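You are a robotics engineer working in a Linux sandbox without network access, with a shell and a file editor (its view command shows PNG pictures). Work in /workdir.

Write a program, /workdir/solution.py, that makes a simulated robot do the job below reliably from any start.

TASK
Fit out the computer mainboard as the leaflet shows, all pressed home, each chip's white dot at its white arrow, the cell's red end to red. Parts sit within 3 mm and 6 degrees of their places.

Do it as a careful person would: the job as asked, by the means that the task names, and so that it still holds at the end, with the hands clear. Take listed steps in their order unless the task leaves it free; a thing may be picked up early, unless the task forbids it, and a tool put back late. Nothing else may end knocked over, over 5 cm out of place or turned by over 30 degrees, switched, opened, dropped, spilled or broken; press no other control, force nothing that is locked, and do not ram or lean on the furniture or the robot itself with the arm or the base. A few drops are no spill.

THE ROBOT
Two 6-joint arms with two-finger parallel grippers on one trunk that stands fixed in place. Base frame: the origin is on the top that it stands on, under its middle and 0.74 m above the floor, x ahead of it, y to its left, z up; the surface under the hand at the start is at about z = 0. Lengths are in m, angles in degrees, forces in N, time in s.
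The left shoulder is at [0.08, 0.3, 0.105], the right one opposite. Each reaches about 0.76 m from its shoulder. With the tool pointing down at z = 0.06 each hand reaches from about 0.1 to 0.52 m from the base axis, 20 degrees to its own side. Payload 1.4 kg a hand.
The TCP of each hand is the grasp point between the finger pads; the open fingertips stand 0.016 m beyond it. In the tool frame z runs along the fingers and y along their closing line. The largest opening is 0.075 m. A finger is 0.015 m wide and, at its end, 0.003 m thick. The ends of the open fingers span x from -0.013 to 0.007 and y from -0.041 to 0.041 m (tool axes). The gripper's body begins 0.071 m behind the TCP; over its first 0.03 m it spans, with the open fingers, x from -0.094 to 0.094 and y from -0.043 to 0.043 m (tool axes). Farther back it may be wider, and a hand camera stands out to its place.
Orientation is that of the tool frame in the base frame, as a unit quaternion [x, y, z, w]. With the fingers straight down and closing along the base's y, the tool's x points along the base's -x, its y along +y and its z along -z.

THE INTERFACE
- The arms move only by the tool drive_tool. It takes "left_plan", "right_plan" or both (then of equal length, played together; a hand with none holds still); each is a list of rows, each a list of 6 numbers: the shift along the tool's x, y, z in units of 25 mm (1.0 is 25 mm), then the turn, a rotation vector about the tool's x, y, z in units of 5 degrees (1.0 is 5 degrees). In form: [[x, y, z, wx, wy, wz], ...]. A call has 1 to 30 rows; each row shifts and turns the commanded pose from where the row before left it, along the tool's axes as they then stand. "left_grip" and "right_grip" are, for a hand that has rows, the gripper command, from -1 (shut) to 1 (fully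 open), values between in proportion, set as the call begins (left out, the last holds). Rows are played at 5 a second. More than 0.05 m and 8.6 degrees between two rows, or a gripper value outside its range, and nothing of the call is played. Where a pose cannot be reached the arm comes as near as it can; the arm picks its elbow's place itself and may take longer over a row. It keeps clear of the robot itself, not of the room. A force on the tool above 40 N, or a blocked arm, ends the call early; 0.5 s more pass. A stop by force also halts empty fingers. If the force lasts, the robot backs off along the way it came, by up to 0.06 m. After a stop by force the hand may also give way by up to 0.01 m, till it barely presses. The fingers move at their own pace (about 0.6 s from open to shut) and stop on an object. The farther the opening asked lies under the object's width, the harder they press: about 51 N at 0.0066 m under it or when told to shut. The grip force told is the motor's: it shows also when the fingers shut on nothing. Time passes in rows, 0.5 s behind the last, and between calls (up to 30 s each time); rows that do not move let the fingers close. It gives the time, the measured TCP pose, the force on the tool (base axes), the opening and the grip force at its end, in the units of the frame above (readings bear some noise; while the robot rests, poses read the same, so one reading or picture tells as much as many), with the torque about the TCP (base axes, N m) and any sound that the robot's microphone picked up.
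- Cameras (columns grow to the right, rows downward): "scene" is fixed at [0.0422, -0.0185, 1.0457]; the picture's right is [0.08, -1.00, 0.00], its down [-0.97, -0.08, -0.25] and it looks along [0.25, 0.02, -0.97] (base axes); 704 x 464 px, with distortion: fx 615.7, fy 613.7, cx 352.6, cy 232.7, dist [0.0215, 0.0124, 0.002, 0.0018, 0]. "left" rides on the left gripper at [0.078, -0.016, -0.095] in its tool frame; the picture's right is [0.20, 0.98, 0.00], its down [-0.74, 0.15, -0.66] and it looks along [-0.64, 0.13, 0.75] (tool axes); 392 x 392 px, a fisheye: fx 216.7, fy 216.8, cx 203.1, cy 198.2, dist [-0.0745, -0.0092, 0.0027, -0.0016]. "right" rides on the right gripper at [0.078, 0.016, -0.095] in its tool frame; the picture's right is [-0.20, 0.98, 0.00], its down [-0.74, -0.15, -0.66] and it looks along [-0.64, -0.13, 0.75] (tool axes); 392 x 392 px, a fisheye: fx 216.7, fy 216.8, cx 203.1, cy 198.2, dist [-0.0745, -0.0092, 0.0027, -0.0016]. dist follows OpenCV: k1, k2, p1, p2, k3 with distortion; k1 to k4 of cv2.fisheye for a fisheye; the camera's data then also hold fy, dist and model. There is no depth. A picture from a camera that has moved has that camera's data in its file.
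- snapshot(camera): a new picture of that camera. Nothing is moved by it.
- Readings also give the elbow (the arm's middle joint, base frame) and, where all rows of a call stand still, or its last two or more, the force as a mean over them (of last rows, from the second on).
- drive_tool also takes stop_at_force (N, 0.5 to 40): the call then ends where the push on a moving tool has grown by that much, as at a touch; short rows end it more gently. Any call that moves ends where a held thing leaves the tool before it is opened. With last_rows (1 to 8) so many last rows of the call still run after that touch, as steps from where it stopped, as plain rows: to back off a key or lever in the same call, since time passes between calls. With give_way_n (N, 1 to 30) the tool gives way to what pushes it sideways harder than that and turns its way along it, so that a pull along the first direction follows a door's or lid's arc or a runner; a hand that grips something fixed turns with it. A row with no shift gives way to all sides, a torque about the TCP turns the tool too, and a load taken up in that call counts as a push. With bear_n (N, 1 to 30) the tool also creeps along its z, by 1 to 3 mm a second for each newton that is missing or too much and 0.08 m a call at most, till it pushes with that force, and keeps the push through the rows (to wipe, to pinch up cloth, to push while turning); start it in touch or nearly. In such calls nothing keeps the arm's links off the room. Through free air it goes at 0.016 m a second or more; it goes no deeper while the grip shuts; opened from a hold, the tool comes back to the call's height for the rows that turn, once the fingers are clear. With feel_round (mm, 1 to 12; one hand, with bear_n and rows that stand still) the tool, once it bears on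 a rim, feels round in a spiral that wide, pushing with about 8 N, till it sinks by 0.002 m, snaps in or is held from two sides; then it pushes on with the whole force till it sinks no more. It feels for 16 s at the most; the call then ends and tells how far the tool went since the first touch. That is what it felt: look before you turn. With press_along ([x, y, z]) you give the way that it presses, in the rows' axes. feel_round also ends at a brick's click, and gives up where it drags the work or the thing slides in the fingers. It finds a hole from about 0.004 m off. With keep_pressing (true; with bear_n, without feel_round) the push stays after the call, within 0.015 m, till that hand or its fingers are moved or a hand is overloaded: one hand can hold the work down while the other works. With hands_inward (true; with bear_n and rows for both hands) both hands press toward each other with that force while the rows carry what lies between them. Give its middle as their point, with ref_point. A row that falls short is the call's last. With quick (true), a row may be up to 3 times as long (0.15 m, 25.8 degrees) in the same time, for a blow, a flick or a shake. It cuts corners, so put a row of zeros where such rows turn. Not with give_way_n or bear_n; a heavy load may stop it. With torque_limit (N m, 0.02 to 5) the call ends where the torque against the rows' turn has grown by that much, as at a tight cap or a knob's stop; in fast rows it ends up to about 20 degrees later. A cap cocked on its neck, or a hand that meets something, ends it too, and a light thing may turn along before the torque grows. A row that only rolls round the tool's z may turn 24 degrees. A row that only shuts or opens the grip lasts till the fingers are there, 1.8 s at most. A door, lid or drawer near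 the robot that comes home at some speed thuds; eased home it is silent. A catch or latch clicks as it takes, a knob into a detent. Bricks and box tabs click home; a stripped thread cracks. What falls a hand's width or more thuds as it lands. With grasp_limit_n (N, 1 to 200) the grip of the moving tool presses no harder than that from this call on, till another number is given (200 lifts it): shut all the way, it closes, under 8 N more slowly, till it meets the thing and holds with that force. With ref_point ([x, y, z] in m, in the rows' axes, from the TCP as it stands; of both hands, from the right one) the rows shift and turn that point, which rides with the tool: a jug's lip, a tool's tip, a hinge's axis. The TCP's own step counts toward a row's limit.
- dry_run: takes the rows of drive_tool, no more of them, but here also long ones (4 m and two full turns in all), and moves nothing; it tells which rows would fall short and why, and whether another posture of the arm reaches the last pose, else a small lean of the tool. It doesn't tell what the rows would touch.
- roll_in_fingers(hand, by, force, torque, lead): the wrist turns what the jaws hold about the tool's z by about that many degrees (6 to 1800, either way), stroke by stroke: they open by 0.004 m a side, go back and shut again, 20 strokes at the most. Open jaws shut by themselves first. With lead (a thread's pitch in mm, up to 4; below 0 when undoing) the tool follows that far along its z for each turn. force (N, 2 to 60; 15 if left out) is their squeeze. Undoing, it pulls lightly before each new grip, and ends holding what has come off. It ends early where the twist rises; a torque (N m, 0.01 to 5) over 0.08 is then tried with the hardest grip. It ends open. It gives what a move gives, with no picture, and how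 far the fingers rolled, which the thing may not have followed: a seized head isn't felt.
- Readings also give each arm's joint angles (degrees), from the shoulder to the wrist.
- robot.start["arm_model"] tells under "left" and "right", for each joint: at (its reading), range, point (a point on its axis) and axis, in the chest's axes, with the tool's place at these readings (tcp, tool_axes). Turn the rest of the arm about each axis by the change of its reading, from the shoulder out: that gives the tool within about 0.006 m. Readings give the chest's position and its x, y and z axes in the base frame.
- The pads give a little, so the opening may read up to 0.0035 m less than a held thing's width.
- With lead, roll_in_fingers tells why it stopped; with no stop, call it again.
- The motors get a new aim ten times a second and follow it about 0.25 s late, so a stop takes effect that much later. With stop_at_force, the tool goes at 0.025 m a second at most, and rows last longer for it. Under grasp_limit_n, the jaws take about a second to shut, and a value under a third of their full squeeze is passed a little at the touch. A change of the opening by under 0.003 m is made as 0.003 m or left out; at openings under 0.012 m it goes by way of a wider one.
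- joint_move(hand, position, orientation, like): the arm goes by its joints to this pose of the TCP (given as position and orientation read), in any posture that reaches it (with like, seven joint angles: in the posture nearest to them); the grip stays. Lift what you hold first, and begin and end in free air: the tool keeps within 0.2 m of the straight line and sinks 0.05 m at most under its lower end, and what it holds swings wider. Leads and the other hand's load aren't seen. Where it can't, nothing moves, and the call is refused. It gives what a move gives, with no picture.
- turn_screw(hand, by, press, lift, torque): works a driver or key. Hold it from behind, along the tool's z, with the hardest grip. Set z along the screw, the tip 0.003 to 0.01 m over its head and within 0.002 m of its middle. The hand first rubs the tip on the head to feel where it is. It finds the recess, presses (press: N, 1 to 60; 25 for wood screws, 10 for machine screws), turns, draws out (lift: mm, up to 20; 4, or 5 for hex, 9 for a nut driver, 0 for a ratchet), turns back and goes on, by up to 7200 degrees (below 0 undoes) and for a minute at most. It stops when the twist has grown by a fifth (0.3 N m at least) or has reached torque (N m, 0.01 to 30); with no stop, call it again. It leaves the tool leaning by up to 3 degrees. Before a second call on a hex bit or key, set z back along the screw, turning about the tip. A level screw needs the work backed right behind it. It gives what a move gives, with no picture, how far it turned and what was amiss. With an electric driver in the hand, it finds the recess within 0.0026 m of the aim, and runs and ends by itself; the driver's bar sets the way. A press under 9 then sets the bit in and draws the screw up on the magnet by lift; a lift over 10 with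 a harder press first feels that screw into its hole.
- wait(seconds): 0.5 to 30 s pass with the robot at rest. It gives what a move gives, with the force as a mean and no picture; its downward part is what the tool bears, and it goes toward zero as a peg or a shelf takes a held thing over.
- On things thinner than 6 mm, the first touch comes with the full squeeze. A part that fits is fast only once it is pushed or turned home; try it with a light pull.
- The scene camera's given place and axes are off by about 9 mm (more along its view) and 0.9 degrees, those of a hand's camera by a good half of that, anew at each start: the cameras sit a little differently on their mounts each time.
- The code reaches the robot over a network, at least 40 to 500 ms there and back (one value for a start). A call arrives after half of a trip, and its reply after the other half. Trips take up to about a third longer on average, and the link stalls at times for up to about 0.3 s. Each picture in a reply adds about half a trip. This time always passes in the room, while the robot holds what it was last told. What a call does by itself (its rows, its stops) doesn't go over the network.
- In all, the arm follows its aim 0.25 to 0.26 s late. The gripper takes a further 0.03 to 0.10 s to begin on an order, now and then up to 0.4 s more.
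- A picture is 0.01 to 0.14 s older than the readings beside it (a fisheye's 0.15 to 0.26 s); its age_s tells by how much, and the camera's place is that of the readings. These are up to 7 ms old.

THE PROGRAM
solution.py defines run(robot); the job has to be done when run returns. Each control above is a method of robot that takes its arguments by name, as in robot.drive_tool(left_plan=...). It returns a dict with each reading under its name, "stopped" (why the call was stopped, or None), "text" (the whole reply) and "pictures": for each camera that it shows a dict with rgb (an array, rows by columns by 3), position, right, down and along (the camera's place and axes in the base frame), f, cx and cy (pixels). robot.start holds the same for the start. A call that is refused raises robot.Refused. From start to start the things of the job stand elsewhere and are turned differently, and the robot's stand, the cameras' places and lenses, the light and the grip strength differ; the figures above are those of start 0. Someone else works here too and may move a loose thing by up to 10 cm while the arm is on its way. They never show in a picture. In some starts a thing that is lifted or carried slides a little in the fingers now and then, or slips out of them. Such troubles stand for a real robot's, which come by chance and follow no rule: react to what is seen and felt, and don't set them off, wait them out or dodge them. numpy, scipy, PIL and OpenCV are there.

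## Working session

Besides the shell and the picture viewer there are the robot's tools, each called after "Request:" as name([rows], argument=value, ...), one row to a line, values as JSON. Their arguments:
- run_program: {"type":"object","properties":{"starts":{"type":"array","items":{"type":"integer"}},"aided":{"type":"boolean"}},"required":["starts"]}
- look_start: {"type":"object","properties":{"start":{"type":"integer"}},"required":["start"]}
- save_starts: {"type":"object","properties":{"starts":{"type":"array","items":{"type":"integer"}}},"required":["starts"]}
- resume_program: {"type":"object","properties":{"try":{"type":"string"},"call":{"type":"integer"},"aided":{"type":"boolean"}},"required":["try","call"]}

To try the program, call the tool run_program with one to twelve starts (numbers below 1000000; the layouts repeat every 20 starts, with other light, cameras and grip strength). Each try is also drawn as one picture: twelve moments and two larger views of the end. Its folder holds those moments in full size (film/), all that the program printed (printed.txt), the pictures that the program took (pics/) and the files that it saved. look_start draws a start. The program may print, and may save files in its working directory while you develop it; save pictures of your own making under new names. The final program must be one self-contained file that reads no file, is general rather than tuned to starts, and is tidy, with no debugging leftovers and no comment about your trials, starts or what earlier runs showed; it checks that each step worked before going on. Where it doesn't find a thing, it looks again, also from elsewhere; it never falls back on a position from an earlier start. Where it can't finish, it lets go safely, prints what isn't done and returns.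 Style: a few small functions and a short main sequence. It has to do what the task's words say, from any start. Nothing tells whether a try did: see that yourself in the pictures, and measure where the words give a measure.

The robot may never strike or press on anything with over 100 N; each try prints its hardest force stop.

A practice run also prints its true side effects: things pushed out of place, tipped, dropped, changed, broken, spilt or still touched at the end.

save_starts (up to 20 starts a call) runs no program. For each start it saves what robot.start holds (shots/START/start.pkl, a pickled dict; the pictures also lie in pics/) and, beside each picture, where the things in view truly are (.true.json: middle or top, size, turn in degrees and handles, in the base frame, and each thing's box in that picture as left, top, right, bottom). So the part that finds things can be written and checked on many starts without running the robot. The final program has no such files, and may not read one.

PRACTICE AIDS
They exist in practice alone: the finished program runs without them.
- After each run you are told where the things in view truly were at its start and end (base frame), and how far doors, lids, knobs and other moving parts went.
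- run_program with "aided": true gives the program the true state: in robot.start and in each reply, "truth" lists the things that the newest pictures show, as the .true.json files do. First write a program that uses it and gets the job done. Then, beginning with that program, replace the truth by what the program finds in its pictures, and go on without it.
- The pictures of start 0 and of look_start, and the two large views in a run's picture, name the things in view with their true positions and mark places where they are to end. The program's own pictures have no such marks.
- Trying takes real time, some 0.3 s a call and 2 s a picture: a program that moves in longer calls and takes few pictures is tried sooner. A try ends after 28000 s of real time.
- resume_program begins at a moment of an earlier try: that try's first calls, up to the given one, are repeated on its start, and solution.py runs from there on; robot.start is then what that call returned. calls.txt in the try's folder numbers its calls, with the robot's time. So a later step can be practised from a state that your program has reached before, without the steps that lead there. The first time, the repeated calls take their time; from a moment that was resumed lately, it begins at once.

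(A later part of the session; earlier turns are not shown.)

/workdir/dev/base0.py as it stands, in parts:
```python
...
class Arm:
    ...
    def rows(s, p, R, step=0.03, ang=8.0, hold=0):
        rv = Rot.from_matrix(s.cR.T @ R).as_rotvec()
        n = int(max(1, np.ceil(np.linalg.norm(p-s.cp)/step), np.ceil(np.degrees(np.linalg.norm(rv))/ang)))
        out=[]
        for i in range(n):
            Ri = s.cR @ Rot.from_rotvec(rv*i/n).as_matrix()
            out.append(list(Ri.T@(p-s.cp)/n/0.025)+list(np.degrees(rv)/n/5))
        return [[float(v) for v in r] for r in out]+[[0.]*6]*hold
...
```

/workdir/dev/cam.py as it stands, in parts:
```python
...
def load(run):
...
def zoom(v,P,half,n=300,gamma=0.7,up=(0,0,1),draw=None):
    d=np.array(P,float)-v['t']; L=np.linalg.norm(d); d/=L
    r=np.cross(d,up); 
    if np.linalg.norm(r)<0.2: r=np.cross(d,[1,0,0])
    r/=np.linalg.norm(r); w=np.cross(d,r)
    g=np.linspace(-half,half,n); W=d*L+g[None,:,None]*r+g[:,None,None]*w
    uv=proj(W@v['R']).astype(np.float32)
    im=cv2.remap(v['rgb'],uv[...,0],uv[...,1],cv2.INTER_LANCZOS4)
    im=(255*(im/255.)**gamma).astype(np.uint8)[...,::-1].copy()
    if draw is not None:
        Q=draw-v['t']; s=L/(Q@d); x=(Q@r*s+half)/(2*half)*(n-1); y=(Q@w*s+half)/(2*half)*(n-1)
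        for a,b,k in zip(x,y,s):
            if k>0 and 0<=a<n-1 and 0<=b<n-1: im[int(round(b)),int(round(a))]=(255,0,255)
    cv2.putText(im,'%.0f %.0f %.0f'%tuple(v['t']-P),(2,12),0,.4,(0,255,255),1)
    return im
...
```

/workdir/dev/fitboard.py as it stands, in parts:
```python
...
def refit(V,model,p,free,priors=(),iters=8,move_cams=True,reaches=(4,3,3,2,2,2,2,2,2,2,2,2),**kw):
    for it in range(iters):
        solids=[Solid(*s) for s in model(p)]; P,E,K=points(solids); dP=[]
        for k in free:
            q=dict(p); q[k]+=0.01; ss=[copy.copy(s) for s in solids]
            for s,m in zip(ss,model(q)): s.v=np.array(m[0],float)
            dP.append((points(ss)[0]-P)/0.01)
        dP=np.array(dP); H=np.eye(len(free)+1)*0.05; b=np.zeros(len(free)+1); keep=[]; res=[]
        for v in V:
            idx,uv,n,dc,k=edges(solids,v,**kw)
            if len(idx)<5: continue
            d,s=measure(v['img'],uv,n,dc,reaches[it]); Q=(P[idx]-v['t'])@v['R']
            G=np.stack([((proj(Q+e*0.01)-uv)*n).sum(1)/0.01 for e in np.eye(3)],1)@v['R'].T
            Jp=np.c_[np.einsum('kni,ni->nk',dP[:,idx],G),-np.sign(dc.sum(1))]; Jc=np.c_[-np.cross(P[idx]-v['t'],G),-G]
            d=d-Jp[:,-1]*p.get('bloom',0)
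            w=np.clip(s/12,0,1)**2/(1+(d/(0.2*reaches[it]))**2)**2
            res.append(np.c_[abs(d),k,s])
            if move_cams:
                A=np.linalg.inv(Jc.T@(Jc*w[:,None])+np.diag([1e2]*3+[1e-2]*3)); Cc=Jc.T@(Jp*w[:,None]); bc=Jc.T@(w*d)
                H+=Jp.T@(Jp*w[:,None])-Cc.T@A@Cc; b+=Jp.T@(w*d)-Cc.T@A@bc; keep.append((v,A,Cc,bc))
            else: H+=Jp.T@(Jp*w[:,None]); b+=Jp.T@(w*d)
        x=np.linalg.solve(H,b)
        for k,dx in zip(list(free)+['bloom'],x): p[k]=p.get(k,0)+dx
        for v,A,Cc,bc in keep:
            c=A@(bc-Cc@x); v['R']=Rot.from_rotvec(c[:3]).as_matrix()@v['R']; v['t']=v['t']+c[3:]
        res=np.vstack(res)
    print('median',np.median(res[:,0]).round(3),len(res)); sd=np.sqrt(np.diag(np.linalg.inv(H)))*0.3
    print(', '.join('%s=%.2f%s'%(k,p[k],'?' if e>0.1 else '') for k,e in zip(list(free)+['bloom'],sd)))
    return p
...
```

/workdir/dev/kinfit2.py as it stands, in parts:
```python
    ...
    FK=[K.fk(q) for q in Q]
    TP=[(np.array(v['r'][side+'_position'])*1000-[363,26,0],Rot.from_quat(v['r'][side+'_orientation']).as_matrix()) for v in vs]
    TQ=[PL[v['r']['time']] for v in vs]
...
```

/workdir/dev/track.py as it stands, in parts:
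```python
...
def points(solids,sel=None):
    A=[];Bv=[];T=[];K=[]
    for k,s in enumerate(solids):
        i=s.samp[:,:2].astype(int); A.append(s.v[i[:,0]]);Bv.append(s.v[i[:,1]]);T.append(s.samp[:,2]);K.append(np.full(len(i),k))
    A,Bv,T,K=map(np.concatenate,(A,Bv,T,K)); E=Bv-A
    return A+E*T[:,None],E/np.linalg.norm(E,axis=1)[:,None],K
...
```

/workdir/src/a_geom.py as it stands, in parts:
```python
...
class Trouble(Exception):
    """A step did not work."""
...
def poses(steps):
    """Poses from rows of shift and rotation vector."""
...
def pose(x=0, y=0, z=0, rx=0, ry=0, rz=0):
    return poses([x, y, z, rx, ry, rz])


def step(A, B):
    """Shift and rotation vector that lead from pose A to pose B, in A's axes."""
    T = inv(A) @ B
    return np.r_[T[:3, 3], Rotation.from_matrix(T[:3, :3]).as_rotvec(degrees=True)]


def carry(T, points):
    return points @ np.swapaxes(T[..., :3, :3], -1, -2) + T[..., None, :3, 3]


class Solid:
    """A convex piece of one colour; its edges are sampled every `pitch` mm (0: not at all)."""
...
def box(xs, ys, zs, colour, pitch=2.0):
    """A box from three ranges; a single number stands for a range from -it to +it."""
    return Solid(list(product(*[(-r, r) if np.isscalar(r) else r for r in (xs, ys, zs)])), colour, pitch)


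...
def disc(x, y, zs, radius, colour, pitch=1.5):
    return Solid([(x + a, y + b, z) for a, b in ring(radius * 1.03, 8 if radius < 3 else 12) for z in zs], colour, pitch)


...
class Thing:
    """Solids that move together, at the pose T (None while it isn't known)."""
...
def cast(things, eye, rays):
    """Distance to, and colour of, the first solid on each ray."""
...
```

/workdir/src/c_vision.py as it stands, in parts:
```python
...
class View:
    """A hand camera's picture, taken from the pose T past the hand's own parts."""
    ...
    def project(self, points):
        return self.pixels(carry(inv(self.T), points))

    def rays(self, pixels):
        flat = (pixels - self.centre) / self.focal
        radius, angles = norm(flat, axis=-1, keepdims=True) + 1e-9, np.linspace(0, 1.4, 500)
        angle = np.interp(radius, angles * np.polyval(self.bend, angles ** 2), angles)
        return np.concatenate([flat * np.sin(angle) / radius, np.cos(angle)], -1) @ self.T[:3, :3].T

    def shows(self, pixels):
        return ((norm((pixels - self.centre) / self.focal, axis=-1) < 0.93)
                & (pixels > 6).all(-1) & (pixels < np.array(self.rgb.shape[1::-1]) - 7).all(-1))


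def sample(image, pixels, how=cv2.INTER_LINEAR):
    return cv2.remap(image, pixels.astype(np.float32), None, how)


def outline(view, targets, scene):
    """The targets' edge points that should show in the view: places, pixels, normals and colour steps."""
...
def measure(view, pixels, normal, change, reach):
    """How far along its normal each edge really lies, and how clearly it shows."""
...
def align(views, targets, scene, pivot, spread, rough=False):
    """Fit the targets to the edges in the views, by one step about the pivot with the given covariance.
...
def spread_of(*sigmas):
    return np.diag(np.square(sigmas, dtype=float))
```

```bash
cd /workdir; cat > dev/lib.py <<'EOF'
import sys,pickle,json,glob,copy,time
def _load(*names):
    for n in names: exec(compile(open('/workdir/src/%s.py'%n).read(),n,'exec'),globals())
_load('a_geom','c_vision')
np.set_printoptions(precision=2,suppress=True,linewidth=180)
def cam_pose(p):
    T=np.eye(4); T[:3,:3]=Rotation.from_matrix(np.array([p['right'],p['down'],p['along']]).T).as_matrix(); T[:3,3]=np.array(p['position'])*1000; return T
def tool_pose(r,side):
    T=np.eye(4); T[:3,:3]=Rotation.from_quat(r[side+'_orientation']).as_matrix(); T[:3,3]=np.array(r[side+'_position'])*1000; return T
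def show(view,gamma=0.7): return (255*(np.clip(view.rgb[...,::-1],0,255)/255.)**gamma).astype(np.uint8)
def draw(view,targets,scene,sc=3,crop=None,gamma=0.7):
    im=cv2.resize(show(view,gamma),None,fx=sc,fy=sc,interpolation=cv2.INTER_CUBIC)
    P,uv,n,dc=outline(view,targets,scene)
    if len(P):
        d,s=measure(view,uv,n,dc,2)
        for a,e,q in zip(uv,d,s): cv2.circle(im,tuple(int(z) for z in ((a+0.5)*sc-0.5).round()),1,(0,255,255) if abs(e)<0.7 and q>3 else (0,0,255),-1)
    if crop: x,y,w,h=crop; im=im[int(y*sc):int((y+h)*sc),int(x*sc):int((x+w)*sc)]
    return im
def sheet(rows):
    n=max(len(r) for r in rows); return np.vstack([np.hstack(r+[np.zeros_like(rows[0][0])]*(n-len(r))) for r in rows])
def grid(ims,n): return sheet([ims[i:i+n] for i in range(0,len(ims),n)])
def zoom(v,P,half,n=300,gamma=0.7,up=(0,0,1),things=(),label=None):
    P=np.array(P,float); t=v.T[:3,3]; d=P-t; L=norm(d); d/=L
    r=np.cross(d,up)
    if norm(r)<0.2: r=np.cross(d,[1,0,0])
    r/=norm(r); w=np.cross(d,r)
    g=np.linspace(-half,half,n); W=P+g[None,:,None]*r+g[:,None,None]*w
    im=sample(show(v,gamma),v.project(W.reshape(-1,3)).reshape(n,n,2),cv2.INTER_LANCZOS4)
    for th in things:
        Q=carry(th.T,th.samples[:,:3])-t; ray=Q/norm(Q,axis=1)[:,None]; vis=cast(list(things)+v.hand,t,ray)[0]>norm(Q,axis=1)-1
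        s=L/(Q@d); x=(Q@r*s+half)/(2*half)*(n-1); y=(Q@w*s+half)/(2*half)*(n-1)
        for a,b,k in zip(x[vis],y[vis],s[vis]):
            if k>0 and 0<=a<n-2 and 0<=b<n-2: im[int(round(b)):int(round(b))+2,int(round(a)):int(round(a))+2]=(255,0,255)
    cv2.putText(im,label or '%.0f %.0f %.0f'%tuple(t-P),(2,12),0,.4,(0,255,255),1)
    return im
def best_views(B,P,k,minang=14):
    c=[]; P=np.array(P,float)
    for v in B:
        uv=v.project(P[None]); Q=P-v.T[:3,3]
        if not v.shows(uv)[0] or norm(uv-v.centre)>175: continue
        if (cast(v.hand,v.T[:3,3],v.rays(uv+np.array([[0,0],[12,0],[-12,0],[0,12],[0,-12]])))[0]<norm(Q)).any(): continue
        c.append((norm(Q)*getattr(v,'dull',1),v))
    c.sort(key=lambda a:a[0]); out=[]
    for _,v in c:
        d=v.T[:3,3]-P; d/=norm(d)
        if all(d@e<np.cos(np.radians(minang)) for e,_ in out): out.append((d,v))
    return [v for _,v in out[:k]]
def shapefit(groups,build,p,free,reaches=(4,3,3,2,2,2,2,2),prior=3.0):
    """groups: dicts(views, scene, pivot, spread, X); build(p,view,g)->targets (Things) before the group's motion X."""
    for reach in reaches:
        H=np.eye(len(free))/prior**2; b=np.zeros(len(free)); keep=[]; res=[]
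        for g in groups:
            g.setdefault('x',np.zeros(6)); JP=[];JC=[];D=[];S=[]
            for v in g['views']:
                X=g['pivot']@poses(g['x'])@inv(g['pivot'])
                tg=build(p,v,g)
                for t in tg: t.T=X@t.T
                P,uv,n,dc=outline(v,tg,g['scene']+tg)
                if len(P)<3: continue
                d,s=measure(v,uv,n,dc,reach)
                allP=np.vstack([carry(t.T,t.samples[:,:3]) for t in tg])
                from scipy.spatial import cKDTree
                idx=cKDTree(allP).query(P)[1]
                if '_W' not in p or p['_W'][0]!=(id(g),id(v),reach,str(p.get('_it'))):pass
                Wt=[]
                for t in tg:
                    for so in t.solids: Wt.append(edge_weights(so))
                cols=[]
                for k in free:
                    q=dict(p); q[k]+=0.01; t2=build(q,v,g); j=0; out=[]
                    for t in t2:
                        for so in t.solids: out.append(carry(X@t.T,Wt[j]@so.corners)); j+=1
                    cols.append(((v.project(np.vstack(out)[idx])-uv)*n).sum(1)/0.01)
                JP.append(np.array(cols).T); D.append(d); S.append(s)
                JC.append(((v.project(carry(g['pivot']@poses(g['x']+0.01*np.eye(6))@inv(g['pivot'])@inv(X),P))-uv)*n).sum(2).T/0.01)
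            if not D: continue
            Jp,Jc,d,s=np.vstack(JP),np.vstack(JC),np.concatenate(D),np.concatenate(S)
            w=np.clip(s/12,0,1)**2/(1+(d/(0.25*reach))**2)**2; res.append(abs(d)[s>3])
            Pi=inv(g['spread']); A=inv(Jc.T@(Jc*w[:,None])+Pi); Cc=Jc.T@(Jp*w[:,None]); bc=Jc.T@(w*d)-Pi@g['x']
            H+=Jp.T@(Jp*w[:,None])-Cc.T@A@Cc; b+=Jp.T@(w*d)-Cc.T@A@bc; keep.append((g,A,Cc,bc))
        x=np.linalg.solve(H,b)
        for k,dx in zip(free,x): p[k]+=dx
        for g,A,Cc,bc in keep: g['x']=g['x']+A@(bc-Cc@x)
    res=np.concatenate(res); sd=np.sqrt(np.diag(inv(H)))*0.5
    print('median %.3f n %d'%(np.median(res),len(res))); print(', '.join('%s=%.2f%s'%(k,p[k],'(%.1f)'%e if e>0.15 else '') for k,e in zip(free,sd)))
def edge_weights(so):
    if not hasattr(so,'_W'):
        W=np.zeros((len(so.samples),len(so.corners)))
        for r,s in zip(W,so.samples):
            rel=so.corners-s[:3]; t=rel@s[3:]; on=np.flatnonzero(norm(rel-t[:,None]*s[3:],axis=1)<1e-4)
            i,j=on[t[on].argmin()],on[t[on].argmax()]; r[i]=t[j]/(t[j]-t[i]); r[j]=1-r[i]
        so._W=W
    return so._W
EOF
cat > dev/fitfinger.py <<'EOF'
exec(open('/workdir/dev/lib.py').read())
from functools import lru_cache
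DARK=(60,62,62)
@lru_cache(200)
def finger(vals,s):
    g=type('P',(),dict(vals))
    def sec(z,a,b,t): return [(x,s*y,z) for x in (a,b) for y in (g.y0,g.y0+t)]
    return [Solid(sec(16,g.a0,g.b0,g.t0)+sec(g.zk,g.a1,g.b1,g.t1),DARK,1.0),Solid(sec(g.zk,g.a1,g.b1,g.t1)+sec(-45,g.a2,g.b2,g.t2),DARK,2.0)]
def build(p,v,g):
    return [Thing(finger(tuple(p.items()),s),pose(y=s*v.open/2)) for s in (-1,1)]
BG=Thing([box(3000,3000,(300,310),(150,170,190),0),box((-310,-300),3000,3000,(150,170,190),0)],np.eye(4))
def views_of(run):
    L=pickle.load(open(f'runs/{run}/log.pkl','rb')); out={'left':[],'right':[]}
    for e in L:
        if e['kind']=='move': last=e['r']
        else:
            for c,pic in e['r']['pictures'].items():
                if c=='scene': continue
                v=View(pic,inv(tool_pose(last,c))@cam_pose(pic),[]); v.open=last[c+'_opening']*1000; out[c].append(v)
    return out
if __name__=='__main__':
    groups=[]
    for run in ('005_start14','003_start0','004_start18'):
        for c,vs in views_of(run).items():
            print(run,c,np.mean([step(np.eye(4),v.T) for v in vs],0),np.std([step(np.eye(4),v.T) for v in vs],0))
            by={}
            for v in vs: by.setdefault(round(v.open/3),[]).append(v)
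            out=[]
            for k,g in by.items():
                v=copy.copy(g[0]); v.rgb=np.percentile([w.rgb for w in g],80,axis=0).astype(np.float32) if len(g)>8 else v.rgb; v.T=vs[0].T; out.append(v)
            groups.append(dict(views=out,scene=[BG],pivot=np.eye(4),spread=spread_of(4,4,4,.5,.5,.5)))
    p=dict(y0=0,a0=-4,b0=4,t0=1.5,zk=-6,a1=-16,b1=6,t1=4.5,a2=-50,b2=10,t2=20)
    for g in groups:
        v=g['views'][0]; tg=build(p,v,g); r=align([v],tg,[BG]+tg,np.eye(4),g['spread'],True); g['x']=r[0]; print(r[0],r[2:])
    shapefit(groups,build,p,list(p),reaches=(8,8,6,6,4,4,3,3,2,2,2))
    ims=[]
    for g in groups:
        print(g['x'])
        for v in g['views']:
            tg=build(p,v,g)
            for t in tg: t.T=poses(g['x'])@t.T
            ims.append(draw(v,tg,[BG]+tg,2.5,(100,130,200,140)))
    cv2.imwrite('tmp/a.png',grid(ims,3))
EOF
time python dev/fitfinger.py
```

```text
005_start14 left [ 77.74 -16.2  -94.85 -34.47 -27.98  74.65] [0.17 0.36 0.07 0.05 0.1  0.05]
005_start14 right [ 77.8   16.17 -95.03 -29.5  -36.3   96.75] [0.18 0.18 0.17 0.08 0.06 0.05]
003_start0 left [ 78.24 -16.41 -95.02 -34.35 -27.91  74.65] [0.15 0.37 0.29 0.04 0.05 0.06]
003_start0 right [ 77.98  16.09 -94.99 -29.52 -36.23  96.8 ] [0.21 0.19 0.19 0.06 0.06 0.04]
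004_start18 left [ 77.97 -16.33 -94.98 -34.29 -28.02  74.73] [0.36 0.19 0.2  0.05 0.07 0.04]
004_start18 right [ 77.88  16.04 -94.93 -29.44 -36.27  96.81] [0.28 0.22 0.21 0.1  0.09 0.05]
[-0.57 -5.84 -7.09  0.14 -0.24 -0.08] (np.float64(0.22932330827067668), np.int64(61))
[ 3.4  -1.95 -1.79  0.53 -0.2  -0.33] (np.float64(0.30451127819548873), np.int64(81))
[-3.37 -2.41  7.74  0.07  0.3  -0.03] (np.float64(0.3533834586466165), np.int64(94))
[-3.64 -1.51  5.    0.23  0.19 -0.03] (np.float64(0.36466165413533835), np.int64(97))
[ 2.07  1.39 -0.11 -0.19 -0.02  0.2 ] (np.float64(0.31954887218045114), np.int64(85))
[-4.57 -0.44  5.58  0.27  0.12 -0.08] (np.float64(0.3684210526315789), np.int64(98))
median 0.257 n 3034
y0=0.23, a0=-6.02(0.5), b0=6.67(0.5), t0=2.82, zk=-13.99(0.3), a1=-28.48(0.5), b1=8.42(0.5), t1=6.67, a2=-49.25(0.5), b2=9.25(0.5), t2=18.72
[ 0.41 -5.85 -7.83  0.05 -0.21 -0.13]
[ 4.82 -2.02 -1.98  0.86 -0.2  -0.11]
[-2.74 -2.48  5.74  0.08 -0.22 -0.22]
[-2.54 -1.57  3.2   0.67  0.13 -0.1 ]
[ 3.07  1.54 -1.61 -0.37  0.1   0.29]
[-3.27 -0.48  3.52  0.49 -0.06 -0.06]
real	0m4.538s
user	0m4.378s
sys	0m0.418s
```

View /workdir/tmp/a.png

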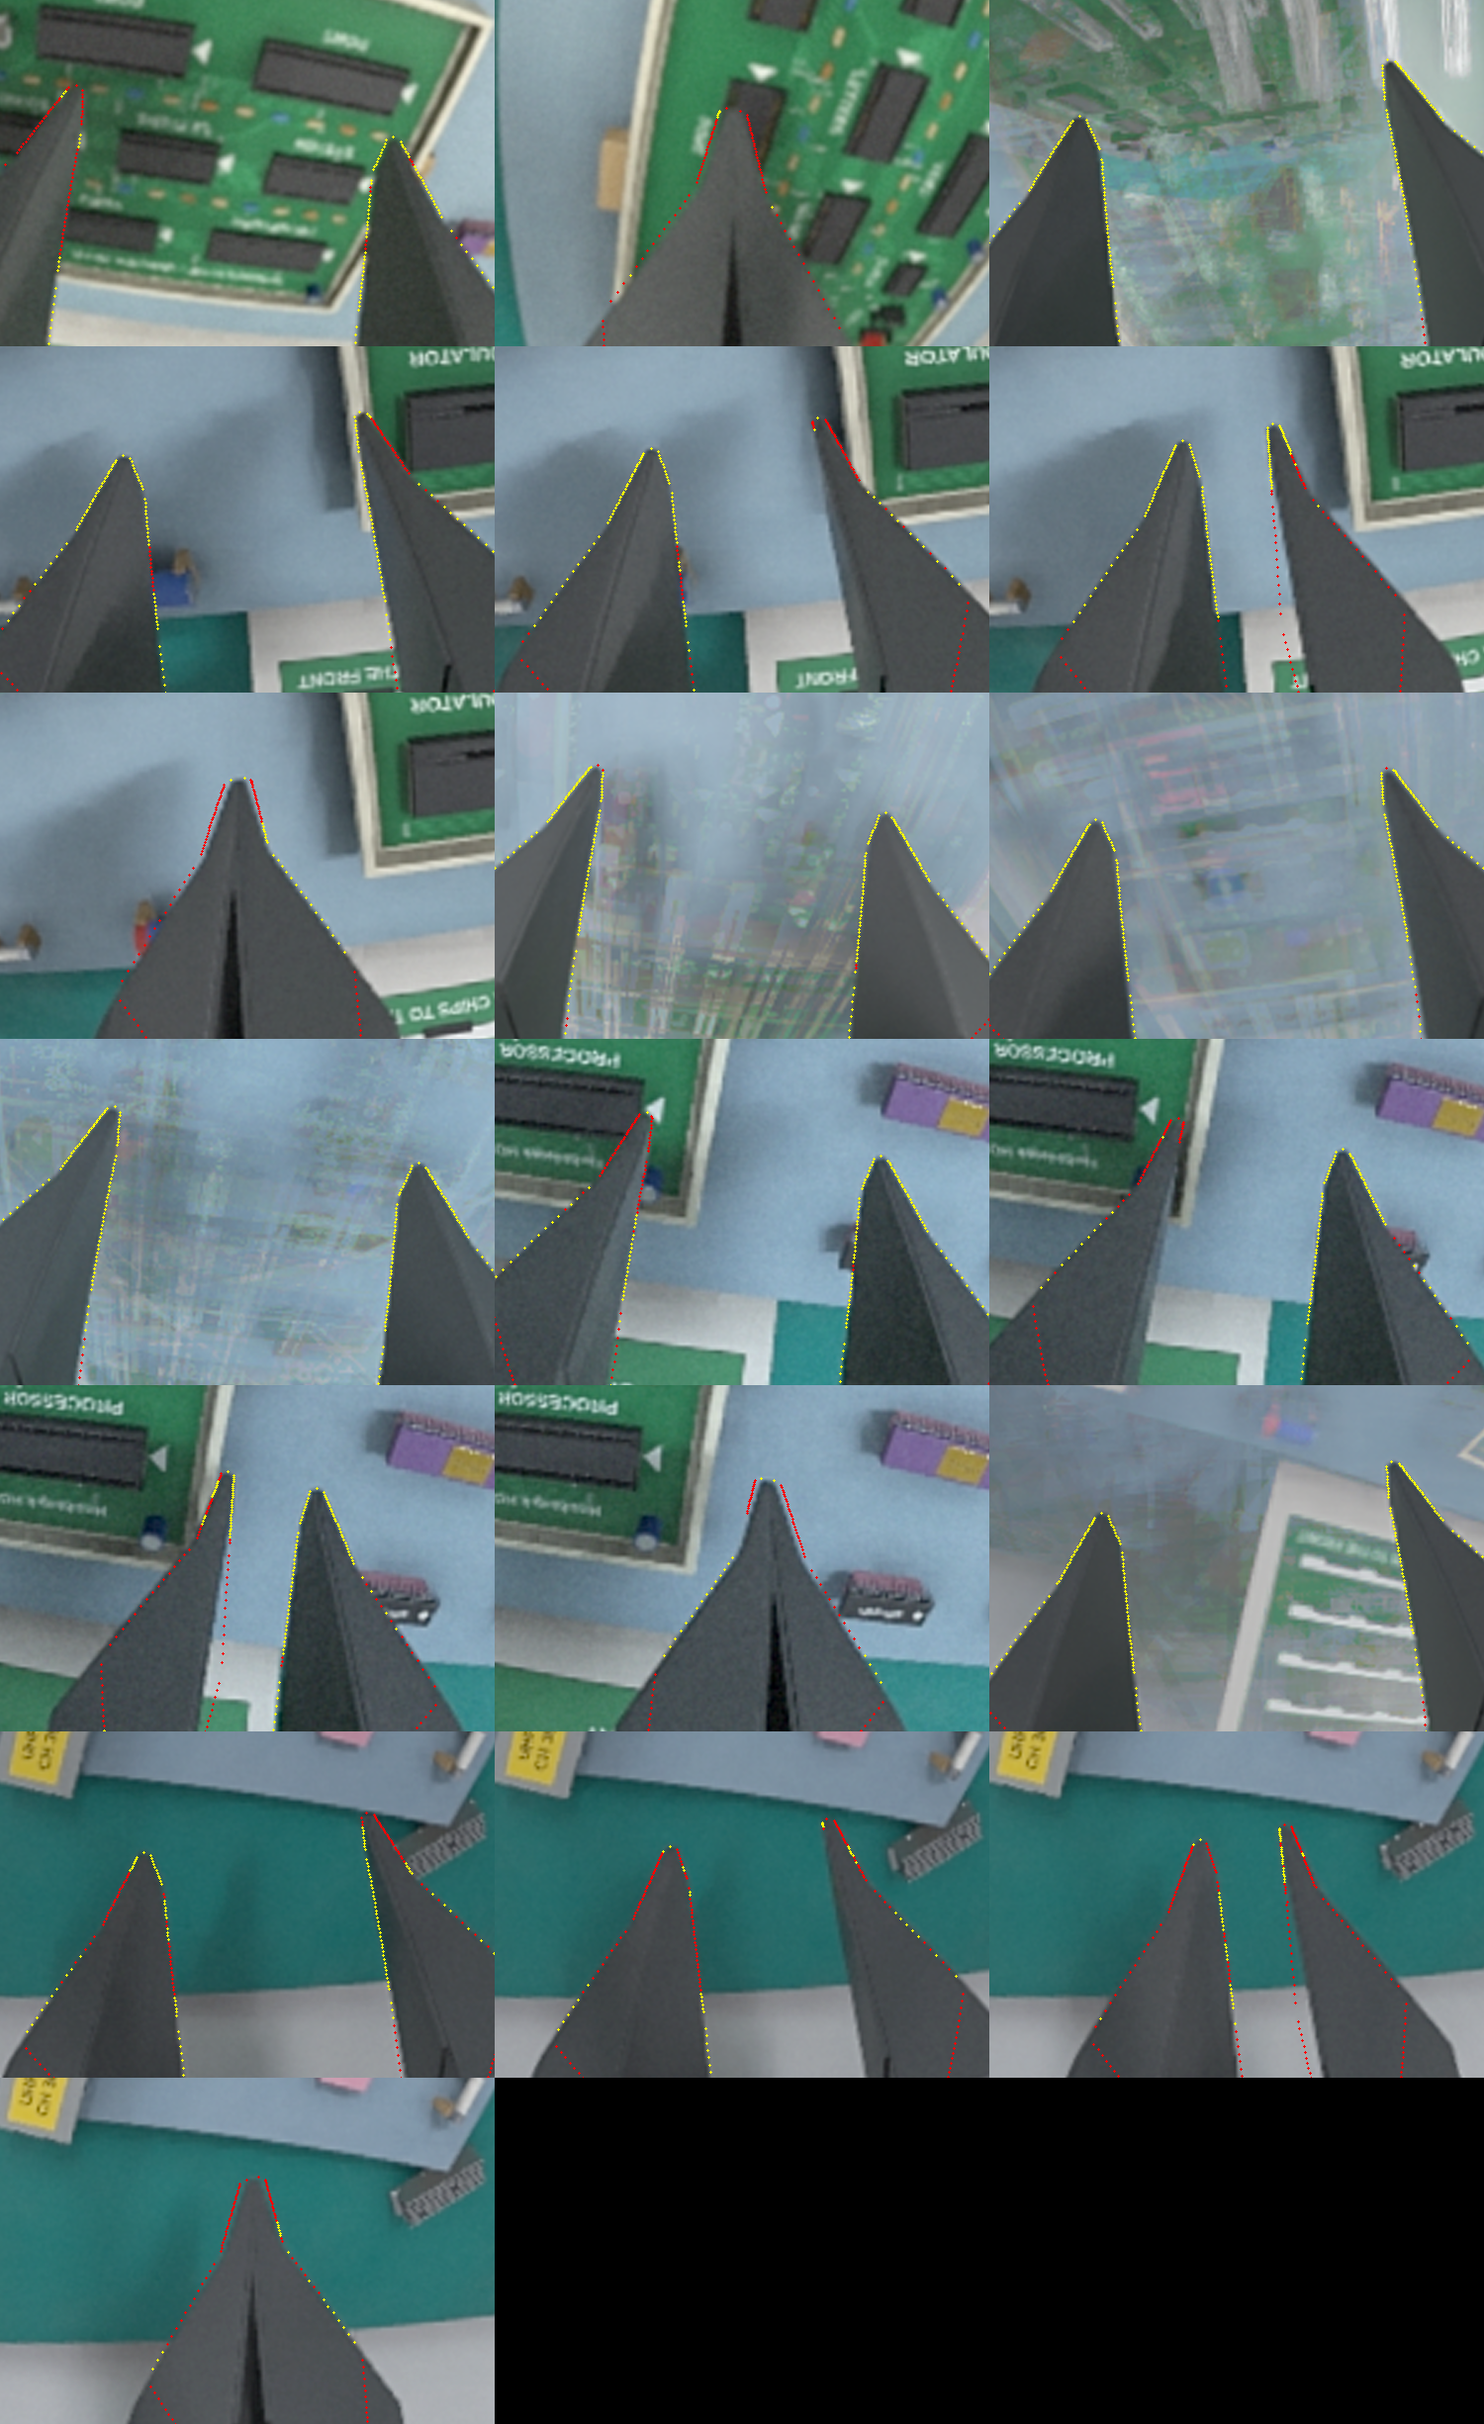

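```bash
cd /workdir/src; cat > b_model.py <<'EOF'
# ---------------------------------------------------------------- what the things look like

GREEN, BLACK, WHITE, CREAM, RED = (40, 105, 60), (42, 42, 45), (215, 215, 215), (175, 170, 150), (175, 48, 42)
MAT, TABLE, WOOD, PINK, HAND = (120, 148, 175), (25, 110, 100), (170, 135, 85), (200, 130, 160), (60, 62, 62)
PURPLE, GREY, STEEL, GOLD, BLUE = (105, 65, 135), (105, 105, 112), (160, 163, 165), (185, 150, 55), (50, 80, 175)
MAT_TOP, BOARD_TOP = 14.0, 27.0

# name: socket's x and y, half length, half width, colour, mark in the middle
CHIPS = {'processor': (48, 108, 26.1, 7, PURPLE, GOLD), 'video chip': (48, 30, 26.1, 7, WHITE, GOLD),
         'clock crystal': (48, -30, 9.3, 5.5, STEEL, None), 'system chip': (0, 116, 18.5, 7, GREY, RED),
         'letters chip': (0, 56, 18.5, 7, GREY, BLUE), 'sound chip': (0, -4, 18.5, 7, BLACK, None),
         'right port chip': (-48, 30, 26.1, 7, BLACK, None), 'left port chip': (-48, 108, 26.1, 7, BLACK, None)}
MEMORY_SLOTS = (0, -22, -44, -66)


def board_shape():
    z = BOARD_TOP
    solids = [box(85.7, 153.7, (15, z - 1.7), CREAM, 0), box(84.5, 153, (z - 1.6, z), GREEN, 0),
              box((40.8, 67.3), (-140.5, -98.1), (z, z + 5.3), BLACK), box((45.1, 59.1), (-84, -82), (z, z + 12.5), RED)]
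    for x, y, length, width, _, _ in CHIPS.values():
        end = y + length + 1.6
        solids.append(box((x - width - 3.4, x + width + 3.4), (y - length - 1.6, end), (z, z + 4.1), BLACK))
        solids.append(Solid([(x + a, end + b, h) for a, b in ((0, 1.2), (5.4, 5.7), (-5.4, 5.7)) for h in (z, z + 0.02)],
                            WHITE, 1.5))
    solids += [box((x - 3.7, x + 3.7), (-142.7, -47.2), (z, z + 5.8), WHITE) for x in MEMORY_SLOTS]
    for s in (-1, 1):
        solids += [box((s * 85.7, s * 89), 157, (MAT_TOP, z + 6.3), CREAM, 3),
                   box(89, (s * 153.7, s * 157), (MAT_TOP, z + 6.3), CREAM, 3)]
    return solids


def bench_shape():
    solids = [box(150, 370, (0, MAT_TOP), MAT, 4), box(900, 900, (-9, 0), TABLE, 0)]
    for s in (-1, 1):
        solids += [box((s * 89, s * 100), 20, (MAT_TOP, 26), WOOD, 0), box(20, (s * 157, s * 168), (MAT_TOP, 26), WOOD, 0)]
    return solids


def chip_shape(length, width, colour, mark):
    solids = [box(width, length, (-4, 0), colour), box(width - 0.3, length - 0.3, (-8, -4), colour, 0),
              disc(0, length - 5, (0, 0.03), 1.75, WHITE, 1)]
    if mark:
        solids.append(box(5, 6, (0, 0.05), mark) if mark == GOLD else disc(0, 0, (0, 0.05), 5, mark))
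    return solids


def finger_shape(side):
    """A finger in the tool's axes, with its pad at y = 0."""
    def section(z, back, front, thick):
        return [(x, side * y, z) for x in (back, front) for y in (0.2, 0.2 + thick)]
    tip, knee, root = section(16, -6, 6.7, 2.8), section(-14, -28.5, 8.4, 6.7), section(-45, -49, 9.2, 18.7)
    return [Solid(tip + knee, HAND, 1), Solid(knee + root, HAND, 0), Solid(root + section(-62, -90, 10, 28), HAND, 0)]


FINGERS = {side: finger_shape(side) for side in (-1, 1)}
PALM = [box((-94, 14), 52, (-100, -62), HAND, 0)]


def hand_at(T, opening):
    return [Thing(FINGERS[side], T @ pose(y=side * opening / 2)) for side in (-1, 1)] + [Thing(PALM, T)]


EOF
cat > d_arm.py <<'EOF'
# ---------------------------------------------------------------- arms

def upright(x, y, z, yaw, lean=0):
    """The tool pointing down, turned by yaw and leaning about its closing line."""
    return pose(x, y, z, rz=yaw) @ pose(ry=180 + lean)


def pose_from(place, turn):
    T = np.eye(4)
    T[:3, :3], T[:3, 3] = turn.as_matrix(), np.multiply(place, 1000)
    return T


class Arm:
    """An arm whose joint offsets, wrist error, stand and base-joint play are learnt from each picture."""

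    JITTER = spread_of(0.5, 0.5, 0.5, 0.2, 0.2, 0.2)

    def __init__(self, robot, side, scene):
        self.robot, self.side, self.scene = robot, side, scene
        model, chest = robot.start['arm_model'][side], robot.start['chest position']
        self.used = np.flatnonzero(np.any(model['axis'], axis=1))
        self.zero, self.limits, axes, points = (np.array(model[k], float)[self.used] for k in ('at', 'range', 'axis', 'point'))
        self.axes, self.points = axes / norm(axes, axis=1, keepdims=True), (points + chest) * 1000
        self.tool = pose_from(np.add(model['tcp'], chest), Rotation.from_matrix(np.transpose(model['tool_axes'])))
        self.stand, self.errors, self.local = np.eye(4), np.r_[np.zeros(18), -0.12], np.eye(4)
        self.doubt = spread_of(*[1.5] * 6, 2, 2, 2, 0.4, 0.4, 0.4, 8, 8, 3, 0.5, 0.5, 1, 0.04)
        self.joints, self.play, self.views = self.zero, 0, []
        self.note(robot.start)
        self.aim = self.read
        self.mount = inv(self.read) @ self.camera(robot.start['pictures'][side])

    @staticmethod
    def camera(picture):
        return pose_from(picture['position'], Rotation.from_matrix(np.transpose([picture[k] for k in ('right', 'down', 'along')])))

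    def chain(self, joints):
        """The tool's pose as the motors tell it, and its Jacobian in the tool's axes."""
        links = poses(np.c_[np.zeros((6, 3)), self.axes * (joints - self.zero)[:, None]])
        links[:, :3, 3] = self.points - np.einsum('nij,nj->ni', links[:, :3, :3], self.points)
        for i in range(1, 6):
            links[i] = links[i - 1] @ links[i]
        T = links[5] @ self.tool
        axes = np.einsum('nij,nj->ni', links[:, :3, :3], self.axes)
        levers = T[:3, 3] - np.einsum('nij,nj->ni', links[:, :3, :3], self.points) - links[:, :3, 3]
        return T, np.c_[np.radians(np.cross(axes, levers)) @ T[:3, :3], axes @ T[:3, :3]].T

    def solve(self, T, joints):
        """Joint angles for a pose as the motors tell it, or None."""
        for _ in range(25):
            reached, jacobian = self.chain(joints)
            miss = step(reached, T)
            if abs(miss).max() < 0.005:
                return np.r_[joints[:5], (joints[5] + 180) % 360 - 180]
            change = np.linalg.solve(jacobian.T @ jacobian + 1e-4 * np.eye(6), jacobian.T @ miss)
            joints = joints + change * min(1, 40 / abs(change).max())
        return None

    def slack(self, errors):
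        return errors[:6] + np.r_[errors[18] * self.play, np.zeros(5)]

    def model(self, errors):
        return poses(errors[12:18]) @ self.stand @ self.chain(self.joints + self.slack(errors))[0] @ poses(errors[6:12])

    def joints_for(self, T, margin=1.0):
        """The readings at which the tool truly has the pose T, or None where that is out of reach."""
        told = inv(poses(self.errors[12:18]) @ self.stand) @ T @ inv(poses(self.errors[6:12]) @ self.local)
        swing = np.degrees(np.arctan2(*(told[1::-1, 3] - self.points[0, 1::-1])))
        roll = (swing - np.degrees(np.arctan2(-told[0, 1], told[1, 1])) + 180) % 360 - 180
        joints = self.solve(told, np.array([swing, 25, 78, 77, 90, roll]))
        if joints is not None:
            joints = joints - self.slack(self.errors)
            if (joints > self.limits[:, 0] + margin).all() and (joints < self.limits[:, 1] - margin).all():
                return joints
        return None

    def note(self, reply):
        """Take in a reply's readings."""
        self.reply, side = reply, self.side
        self.read = pose_from(reply[side + '_position'], Rotation.from_quat(reply[side + '_orientation']))
        joints = self.solve(self.read, np.array(reply[side + '_joint angles'])[self.used])
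        self.play, self.joints = np.clip(self.play + (joints[0] - self.joints[0]) / 0.15, -1, 1), joints
        self.opening = reply[side + '_opening'] * 1000
        self.force = np.array(reply.get(side + '_mean force', reply[side + '_ft_force']))
        self.T = self.model(self.errors) @ self.local

    def drive(self, aim, opening=None, pace=30, rest=2, **options):
        """Move the commanded pose straight to `aim`; tells whether it got there without a stop."""
        ends = [self.solve(T, self.joints) for T in (self.aim, aim)]
        ends = [self.joints if q is None else q for q in ends]
        turn = max(norm(step(self.aim, aim)[3:]), abs(ends[1] - ends[0])[5])
        n = int(np.ceil(max(norm(aim[:3, 3] - self.aim[:3, 3]) / pace, turn / 6.5, 0.1)))
        path = [self.aim]
        for share in np.arange(1, n) / n:
            path.append(self.chain(ends[0] + share * (ends[1] - ends[0]))[0] if turn > 20
                        else self.aim @ poses(share * step(self.aim, aim)))
            path[-1][:3, 3] = self.aim[:3, 3] + share * (aim[:3, 3] - self.aim[:3, 3])
        path += [aim] * (1 + rest)
        rows = [(step(A, B) / [25, 25, 25, 5, 5, 5]).round(6).tolist() for A, B in zip(path, path[1:])]
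        if opening is not None:
            options[self.side + '_grip'] = float(np.clip(opening / 37.5 - 1, -1, 1))
        for i in range(0, len(rows), 30):
            self.note(self.robot.drive_tool(**{self.side + '_plan': rows[i:i + 30]}, **options))
            if self.reply['stopped'] or 'out of reach' in self.reply['text']:
                self.aim = self.read
                return False
        self.aim = aim
        return True

    def go(self, T, **options):
        joints = self.joints_for(T, 0)
        if joints is None:
            raise Trouble('out of reach')
        return self.drive(self.chain(joints)[0], **options)

    def shift(self, by, **options):
        """Move the command by so many mm along the board's axes."""
        return self.drive(self.aim @ pose(*np.dot(by, self.T[:3, :3])), **options)

    def settle(self, T, within=(0.4, 0.4, 0.7), tries=6):
        """Work the tool to the pose T against the joints' friction."""
        for _ in range(tries):
            if (abs(T[:3, 3] - self.T[:3, 3]) < within).all() and norm(step(self.T, T)[3:]) < 0.7:
                return True
            self.drive(self.aim @ inv(self.T) @ T, rest=1)
        return False

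    def snap(self):
        picture = self.robot.snapshot(camera=self.side)['pictures'][self.side]
        return View(picture, self.T @ self.mount, hand_at(self.T, self.opening))

    def look(self, view=None):
        """Take a picture, and learn from the known things in it where the hand truly is."""
        view, guess = view or self.snap(), self.model(self.errors)
        slopes = np.transpose([step(guess, self.model(self.errors + 0.01 * e)) for e in np.eye(19)]) / 0.01
        spread = slopes @ self.doubt @ slopes.T + self.JITTER
        known = [thing for thing in self.scene if thing.T is not None]
        view.T, view.hand = guess @ self.mount, hand_at(guess, self.opening)
        off, left, view.fit, view.count = align([view], known, known, guess, spread, np.trace(spread) > 6)
        if view.fit > 0.4:
            gain = self.doubt @ slopes.T @ inv(spread)
            self.errors = self.errors - gain @ off
            self.doubt = self.doubt - gain @ (spread - left) @ gain.T
            self.T = guess @ inv(poses(off))
            self.local = inv(self.model(self.errors)) @ self.T
        view.T, view.hand = self.T @ self.mount, hand_at(self.T, self.opening)
        self.views.append(view)
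        return view

    def fit_fingers(self, views):
        """Set the camera's place on the hand by where the fingers show."""
        known = [thing for thing in self.scene if thing.T is not None]
        offs = []
        for view in views:
            hand, view.hand = view.hand, []
            off, _, fit, _ = align([view], hand[:2], known + hand, hand[2].T, spread_of(4, 4, 4, 0.1, 0.1, 0.1), True)
            offs.append(off)
            print('fingers', off.round(2), round(fit, 2))
            view.hand = hand
        self.mount = inv(poses(np.median(offs, 0))) @ self.mount


EOF
cd ..; cat > dev/rec.py <<'EOF'
import pickle, time
np.set_printoptions(precision=2, suppress=True, linewidth=180)
LOG=[]
class Rec:
    def __init__(s,robot): s.robot=robot; s.start=robot.start; s.Refused=robot.Refused
    def __getattr__(s,name):
        def call(**kw):
            r=getattr(s.robot,name)(**kw); LOG.append((name,kw,r)); return r
        return call
def dump(**extra):
    pickle.dump((LOG,extra),open('log.pkl','wb'))
def packed(views):
    return [dict(rgb=v.rgb.astype(np.uint8),T=v.T,tool=v.hand[2].T,open=2*norm(v.hand[1].T[:3,3]-v.hand[2].T[:3,3]),fit=getattr(v,'fit',0),count=getattr(v,'count',0),tag=getattr(v,'tag',''),f=v.focal,c=v.centre,bend=v.bend) for v in views]
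def extra_text(r):
    return ' | '.join(l for l in r['text'].split('\n') if not l.startswith(('time','left_','right_','chest','left joints','right joints')))
EOF
cat > dev/ex4.py <<'EOF'
REST={'processor':(30,232,0),'video chip':(-40,320,0),'clock crystal':(-110,320,0),'system chip':(-40,232,0),'letters chip':(30,320,0),'sound chip':(100,232,0),'right port chip':(100,320,0),'left port chip':(-110,232,180)}
def run(robot):
    robot=Rec(robot)
    chips={n:Thing(chip_shape(*c[2:]),pose(*REST[n][:2],28,rz=REST[n][2])) for n,c in CHIPS.items()}
    scene=[Thing(board_shape(),pose()),Thing(bench_shape(),pose())]+list(chips.values())
    L,R=Arm(robot,'left',scene),Arm(robot,'right',scene)
    for A in (L,R): A.stand=pose(-363,-26); A.note(robot.start)
    def say(A,tag):
        print('%-14s n=%d T'%(tag,len(LOG)),A.T[:3,3],'aim-read',(A.aim-A.read)[:3,3],'F',A.force,'open %.1f'%A.opening,extra_text(A.reply))
    def look(A,tag=''):
        t0=time.time(); T=A.T; v=A.look(); v.tag=tag; print('  look',tag,step(T,A.T),'%.2f %d %.1fs'%(v.fit,v.count,time.time()-t0)); return v
    try:
        for A,s in ((L,1),(R,-1)):
            for a in ((-20,s*110,110,0),(-40,s*90,90,-90*s)):
                A.go(upright(*a)); look(A)
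            vs=[]
            A.go(upright(-70 if s>0 else 70,s*280,90,0))
            for o in (75,56,40,28,16,8):
                A.drive(A.aim,opening=o,rest=4); vs.append(look(A,'finger'))
            A.fit_fingers(vs[:3])
            A.go(upright(-20,s*260,110,0),opening=75); look(A)
        # touch
        for A,s in ((L,1),(R,-1)):
            for a in ((-70,s*190,-90*s),(60,s*190,-90*s)):
                A.go(upright(a[0],a[1],60,a[2]),opening=0); look(A)
                A.go(upright(a[0],a[1],36,a[2])); A.settle(upright(a[0],a[1],36,a[2])); look(A); say(A,'above')
                for k in range(6):
                    A.shift((0,0,-2.5),rest=3); say(A,'down')
                look(A,'touch'); say(A,'touch')
                A.go(upright(a[0],a[1],70,a[2]))
            A.go(upright(-20,s*280,110,0),opening=75)
        A=L
        for name,dx,dy in (('system chip',0,0),('processor',0,0),('letters chip',1,0),('video chip',0,1.5),('right port chip',-2,0)):
            c=chips[name]; G=upright(0,0,16-3.2,-90)
            print('=====',name)
            A.go(pose(z=40)@c.T@G,opening=28); look(A)
            A.go(pose(z=10)@c.T@G); A.settle(pose(z=10)@c.T@G); v=look(A,'pre')
            off,_,fit,n=align([v],[c],scene,c.T,spread_of(1,1,.05,.05,.05,1)); print('  chip',off,fit,n)
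            A.settle(c.T@G); look(A,'at'); A.settle(c.T@G); say(A,'at')
            A.drive(A.aim,opening=0,rest=4); say(A,'grip')
            held=inv(A.T)@c.T; c.T=None
            A.shift((0,0,30)); v=look(A,'lifted'); say(A,'lifted')
            c.T=A.T@held; off,_,fit,n=align([v],[c],[t for t in scene if t.T is not None],c.T,spread_of(.5,1,.5,2,.5,1)); print('  in hand',off,fit,n); c.T=None
            x,y=CHIPS[name][:2]; goal=pose(x+dx,y+dy,31.1+4)@inv(held)
            if A.joints_for(goal) is None: print('far'); break
            A.go(pose(z=25)@goal); look(A)
            A.go(pose(z=9)@goal); A.settle(pose(z=8)@goal); v=look(A,'over'); A.settle(pose(z=6)@goal); say(A,'over')
            for k in range(9):
                A.shift((0,0,-2 if k<5 else -4),rest=3); say(A,'down'); print('      chip',step(pose(x,y,35.1),A.T@held))
                if k in (3,8): look(A,'down')
                if A.reply['stopped'] or A.force[2]>28: break
            A.drive(A.aim@pose(z=-(A.read-A.aim)[2,3]+2),rest=1); A.drive(A.aim,opening=26,rest=3); say(A,'open')
            A.shift((0,0,25)); v=look(A,'after')
            c.T=pose(x,y,35.1); off,_,fit,n=align([v],[c],[t for t in scene if t.T is not None],c.T,spread_of(1,1,2,2,2,2),True); print('  after',off,fit,n); c.T=c.T@poses(off)
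            A.go(upright(x,y,56,-90),opening=0); A.settle(upright(x,y,56,-90))
            for k in range(7):
                A.shift((0,0,-4),rest=3); say(A,'press')
                if A.reply['stopped'] or A.force[2]>30: break
            look(A,'pressing')
            A.go(upright(x,y,80,-90),opening=40); v=look(A,'pressed')
            c.T=pose(x,y,35.1); off,_,fit,n=align([v],[c],[t for t in scene if t.T is not None],c.T,spread_of(1,1,2,2,2,2),True); print('  pressed',off,fit,n); c.T=c.T@poses(off)
    finally:
        dump(left=packed(L.views),right=packed(R.views))
        for A in (L,R): print(A.errors)
EOF
cat src/a_geom.py src/b_model.py src/c_vision.py src/d_arm.py dev/rec.py dev/ex4.py > solution.py
cat > dev/fake.py <<'EOF'
# a stand-in robot that only checks that the program runs
import sys,pickle,numpy as np
from scipy.spatial.transform import Rotation
sys.path.insert(0,'/workdir'); import os; os.chdir('/workdir/tmp')
import solution as S
class Fake:
    class Refused(Exception): pass
    def __init__(s,n):
        s.start=pickle.load(open('/workdir/shots/%d/start.pkl'%n,'rb')); s.r=dict(s.start); s.arms={k:S.Arm(s,k,[]) for k in ('left','right')}; s.T={k:a.read for k,a in s.arms.items()}
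    def drive_tool(s,**kw):
        for k in s.T:
            for row in kw.get(k+'_plan',[]):
                assert np.linalg.norm(row[:3])<=2 and np.linalg.norm(row[3:])<=1.72,row
                s.T[k]=s.T[k]@S.poses(np.array(row)*[25,25,25,5,5,5]); a=s.arms[k]; q=a.solve(s.T[k],a.joints)
                if q is None or (q<a.limits[:,0]).any() or (q>a.limits[:,1]).any(): print('FAKE: row out of reach',s.T[k][:3,3],q)
                if q is not None: a.joints=q
            s.r[k+'_position']=s.T[k][:3,3]/1000; s.r[k+'_orientation']=Rotation.from_matrix(s.T[k][:3,:3]).as_quat(); s.r[k+'_joint angles']=np.insert(s.arms[k].joints,2,0)
            if k+'_grip' in kw: s.r[k+'_opening']=0.0375*(kw[k+'_grip']+1)
        return dict(s.r,stopped=None,text='')
    def snapshot(s,camera): return s.start
S.align=lambda *a,**k:(np.zeros(6),a[4],0.0,0)
S.run(Fake(int(sys.argv[1])))
EOF
python dev/fake.py 0 2>&1 | grep -v '^down\|^press\|look\|chip' | head -50
```

```text
fingers [0. 0. 0. 0. 0. 0.] 0.0
fingers [0. 0. 0. 0. 0. 0.] 0.0
fingers [0. 0. 0. 0. 0. 0.] 0.0
fingers [0. 0. 0. 0. 0. 0.] 0.0
fingers [0. 0. 0. 0. 0. 0.] 0.0
fingers [0. 0. 0. 0. 0. 0.] 0.0
above          n=42 T [-70. 190.  36.] aim-read [ 0. -0.  0.] F [0.3 0.6 0.5] open 0.0 
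touch          n=49 T [-70. 190.  21.] aim-read [ 0. -0.  0.] F [0.3 0.6 0.5] open 0.0 
above          n=54 T [ 60. 190.  36.] aim-read [ 0. -0.  0.] F [0.3 0.6 0.5] open 0.0 
touch          n=61 T [ 60. 190.  21.] aim-read [ 0. -0.  0.] F [0.3 0.6 0.5] open 0.0 
above          n=67 T [ -70. -190.   36.] aim-read [-0.  0. -0.] F [-0.7 -0.1  0.4] open 0.0 
touch          n=74 T [ -70. -190.   21.] aim-read [-0.  0. -0.] F [-0.7 -0.1  0.4] open 0.0 
above          n=79 T [  60. -190.   36.] aim-read [-0.  0. -0.] F [-0.7 -0.1  0.4] open 0.0 
touch          n=86 T [  60. -190.   21.] aim-read [-0.  0. -0.] F [-0.7 -0.1  0.4] open 0.0 
at             n=94 T [-40.  232.   40.8] aim-read [-0. -0.  0.] F [0.3 0.6 0.5] open 28.0 
grip           n=95 T [-40.  232.   40.8] aim-read [-0. -0.  0.] F [0.3 0.6 0.5] open 0.0 
lifted         n=97 T [-40.  232.   70.8] aim-read [-0. -0.  0.] F [0.3 0.6 0.5] open 0.0 
  in hand [0. 0. 0. 0. 0. 0.] 0.0 0
over           n=103 T [  0.  116.   53.9] aim-read [-0. -0.  0.] F [0.3 0.6 0.5] open 0.0 
open           n=116 T [  0.  116.   25.9] aim-read [-0. -0.  0.] F [0.3 0.6 0.5] open 26.0 
  after [0. 0. 0. 0. 0. 0.] 0.0 0
  pressed [0. 0. 0. 0. 0. 0.] 0.0 0
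===== processor
at             n=135 T [ 30.  232.   40.8] aim-read [-0. -0.  0.] F [0.3 0.6 0.5] open 28.0 
grip           n=136 T [ 30.  232.   40.8] aim-read [-0. -0.  0.] F [0.3 0.6 0.5] open 0.0 
lifted         n=138 T [ 30.  232.   70.8] aim-read [-0. -0.  0.] F [0.3 0.6 0.5] open 0.0 
  in hand [0. 0. 0. 0. 0. 0.] 0.0 0
over           n=144 T [ 48.  108.   53.9] aim-read [-0. -0.  0.] F [0.3 0.6 0.5] open 0.0 
open           n=157 T [ 48.  108.   25.9] aim-read [-0. -0.  0.] F [0.3 0.6 0.5] open 26.0 
  after [0. 0. 0. 0. 0. 0.] 0.0 0
  pressed [0. 0. 0. 0. 0. 0.] 0.0 0
at             n=176 T [ 30.  320.   40.8] aim-read [-0.  0.  0.] F [0.3 0.6 0.5] open 28.0 
grip           n=177 T [ 30.  320.   40.8] aim-read [-0.  0.  0.] F [0.3 0.6 0.5] open 0.0 
lifted         n=179 T [ 30.  320.   70.8] aim-read [-0.  0.  0.] F [0.3 0.6 0.5] open 0.0 
  in hand [0. 0. 0. 0. 0. 0.] 0.0 0
over           n=185 T [ 1.  56.  53.9] aim-read [-0.  0.  0.] F [0.3 0.6 0.5] open 0.0 
open           n=198 T [ 1.  56.  25.9] aim-read [-0.  0.  0.] F [0.3 0.6 0.5] open 26.0 
  after [0. 0. 0. 0. 0. 0.] 0.0 0
  pressed [0. 0. 0. 0. 0. 0.] 0.0 0
at             n=217 T [-40.  320.   40.8] aim-read [-0.  0.  0.] F [0.3 0.6 0.5] open 28.0 
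grip           n=218 T [-40.  320.   40.8] aim-read [-0.  0.  0.] F [0.3 0.6 0.5] open 0.0 
lifted         n=220 T [-40.  320.   70.8] aim-read [-0.  0.  0.] F [0.3 0.6 0.5] open 0.0 
  in hand [0. 0. 0. 0. 0. 0.] 0.0 0
over           n=226 T [48.  31.5 53.9] aim-read [-0. -0.  0.] F [0.3 0.6 0.5] open 0.0 
open           n=239 T [48.  31.5 25.9] aim-read [-0. -0.  0.] F [0.3 0.6 0.5] open 26.0 
  after [0. 0. 0. 0. 0. 0.] 0.0 0
  pressed [0. 0. 0. 0. 0. 0.] 0.0 0
at             n=258 T [100.  320.   40.8] aim-read [-0.  0. -0.] F [0.3 0.6 0.5] open 28.0 
grip           n=259 T [100.  320.   40.8] aim-read [-0.  0. -0.] F [0.3 0.6 0.5] open 0.0 
lifted         n=261 T [100.  320.   70.8] aim-read [-0.  0. -0.] F [0.3 0.6 0.5] open 0.0 
```

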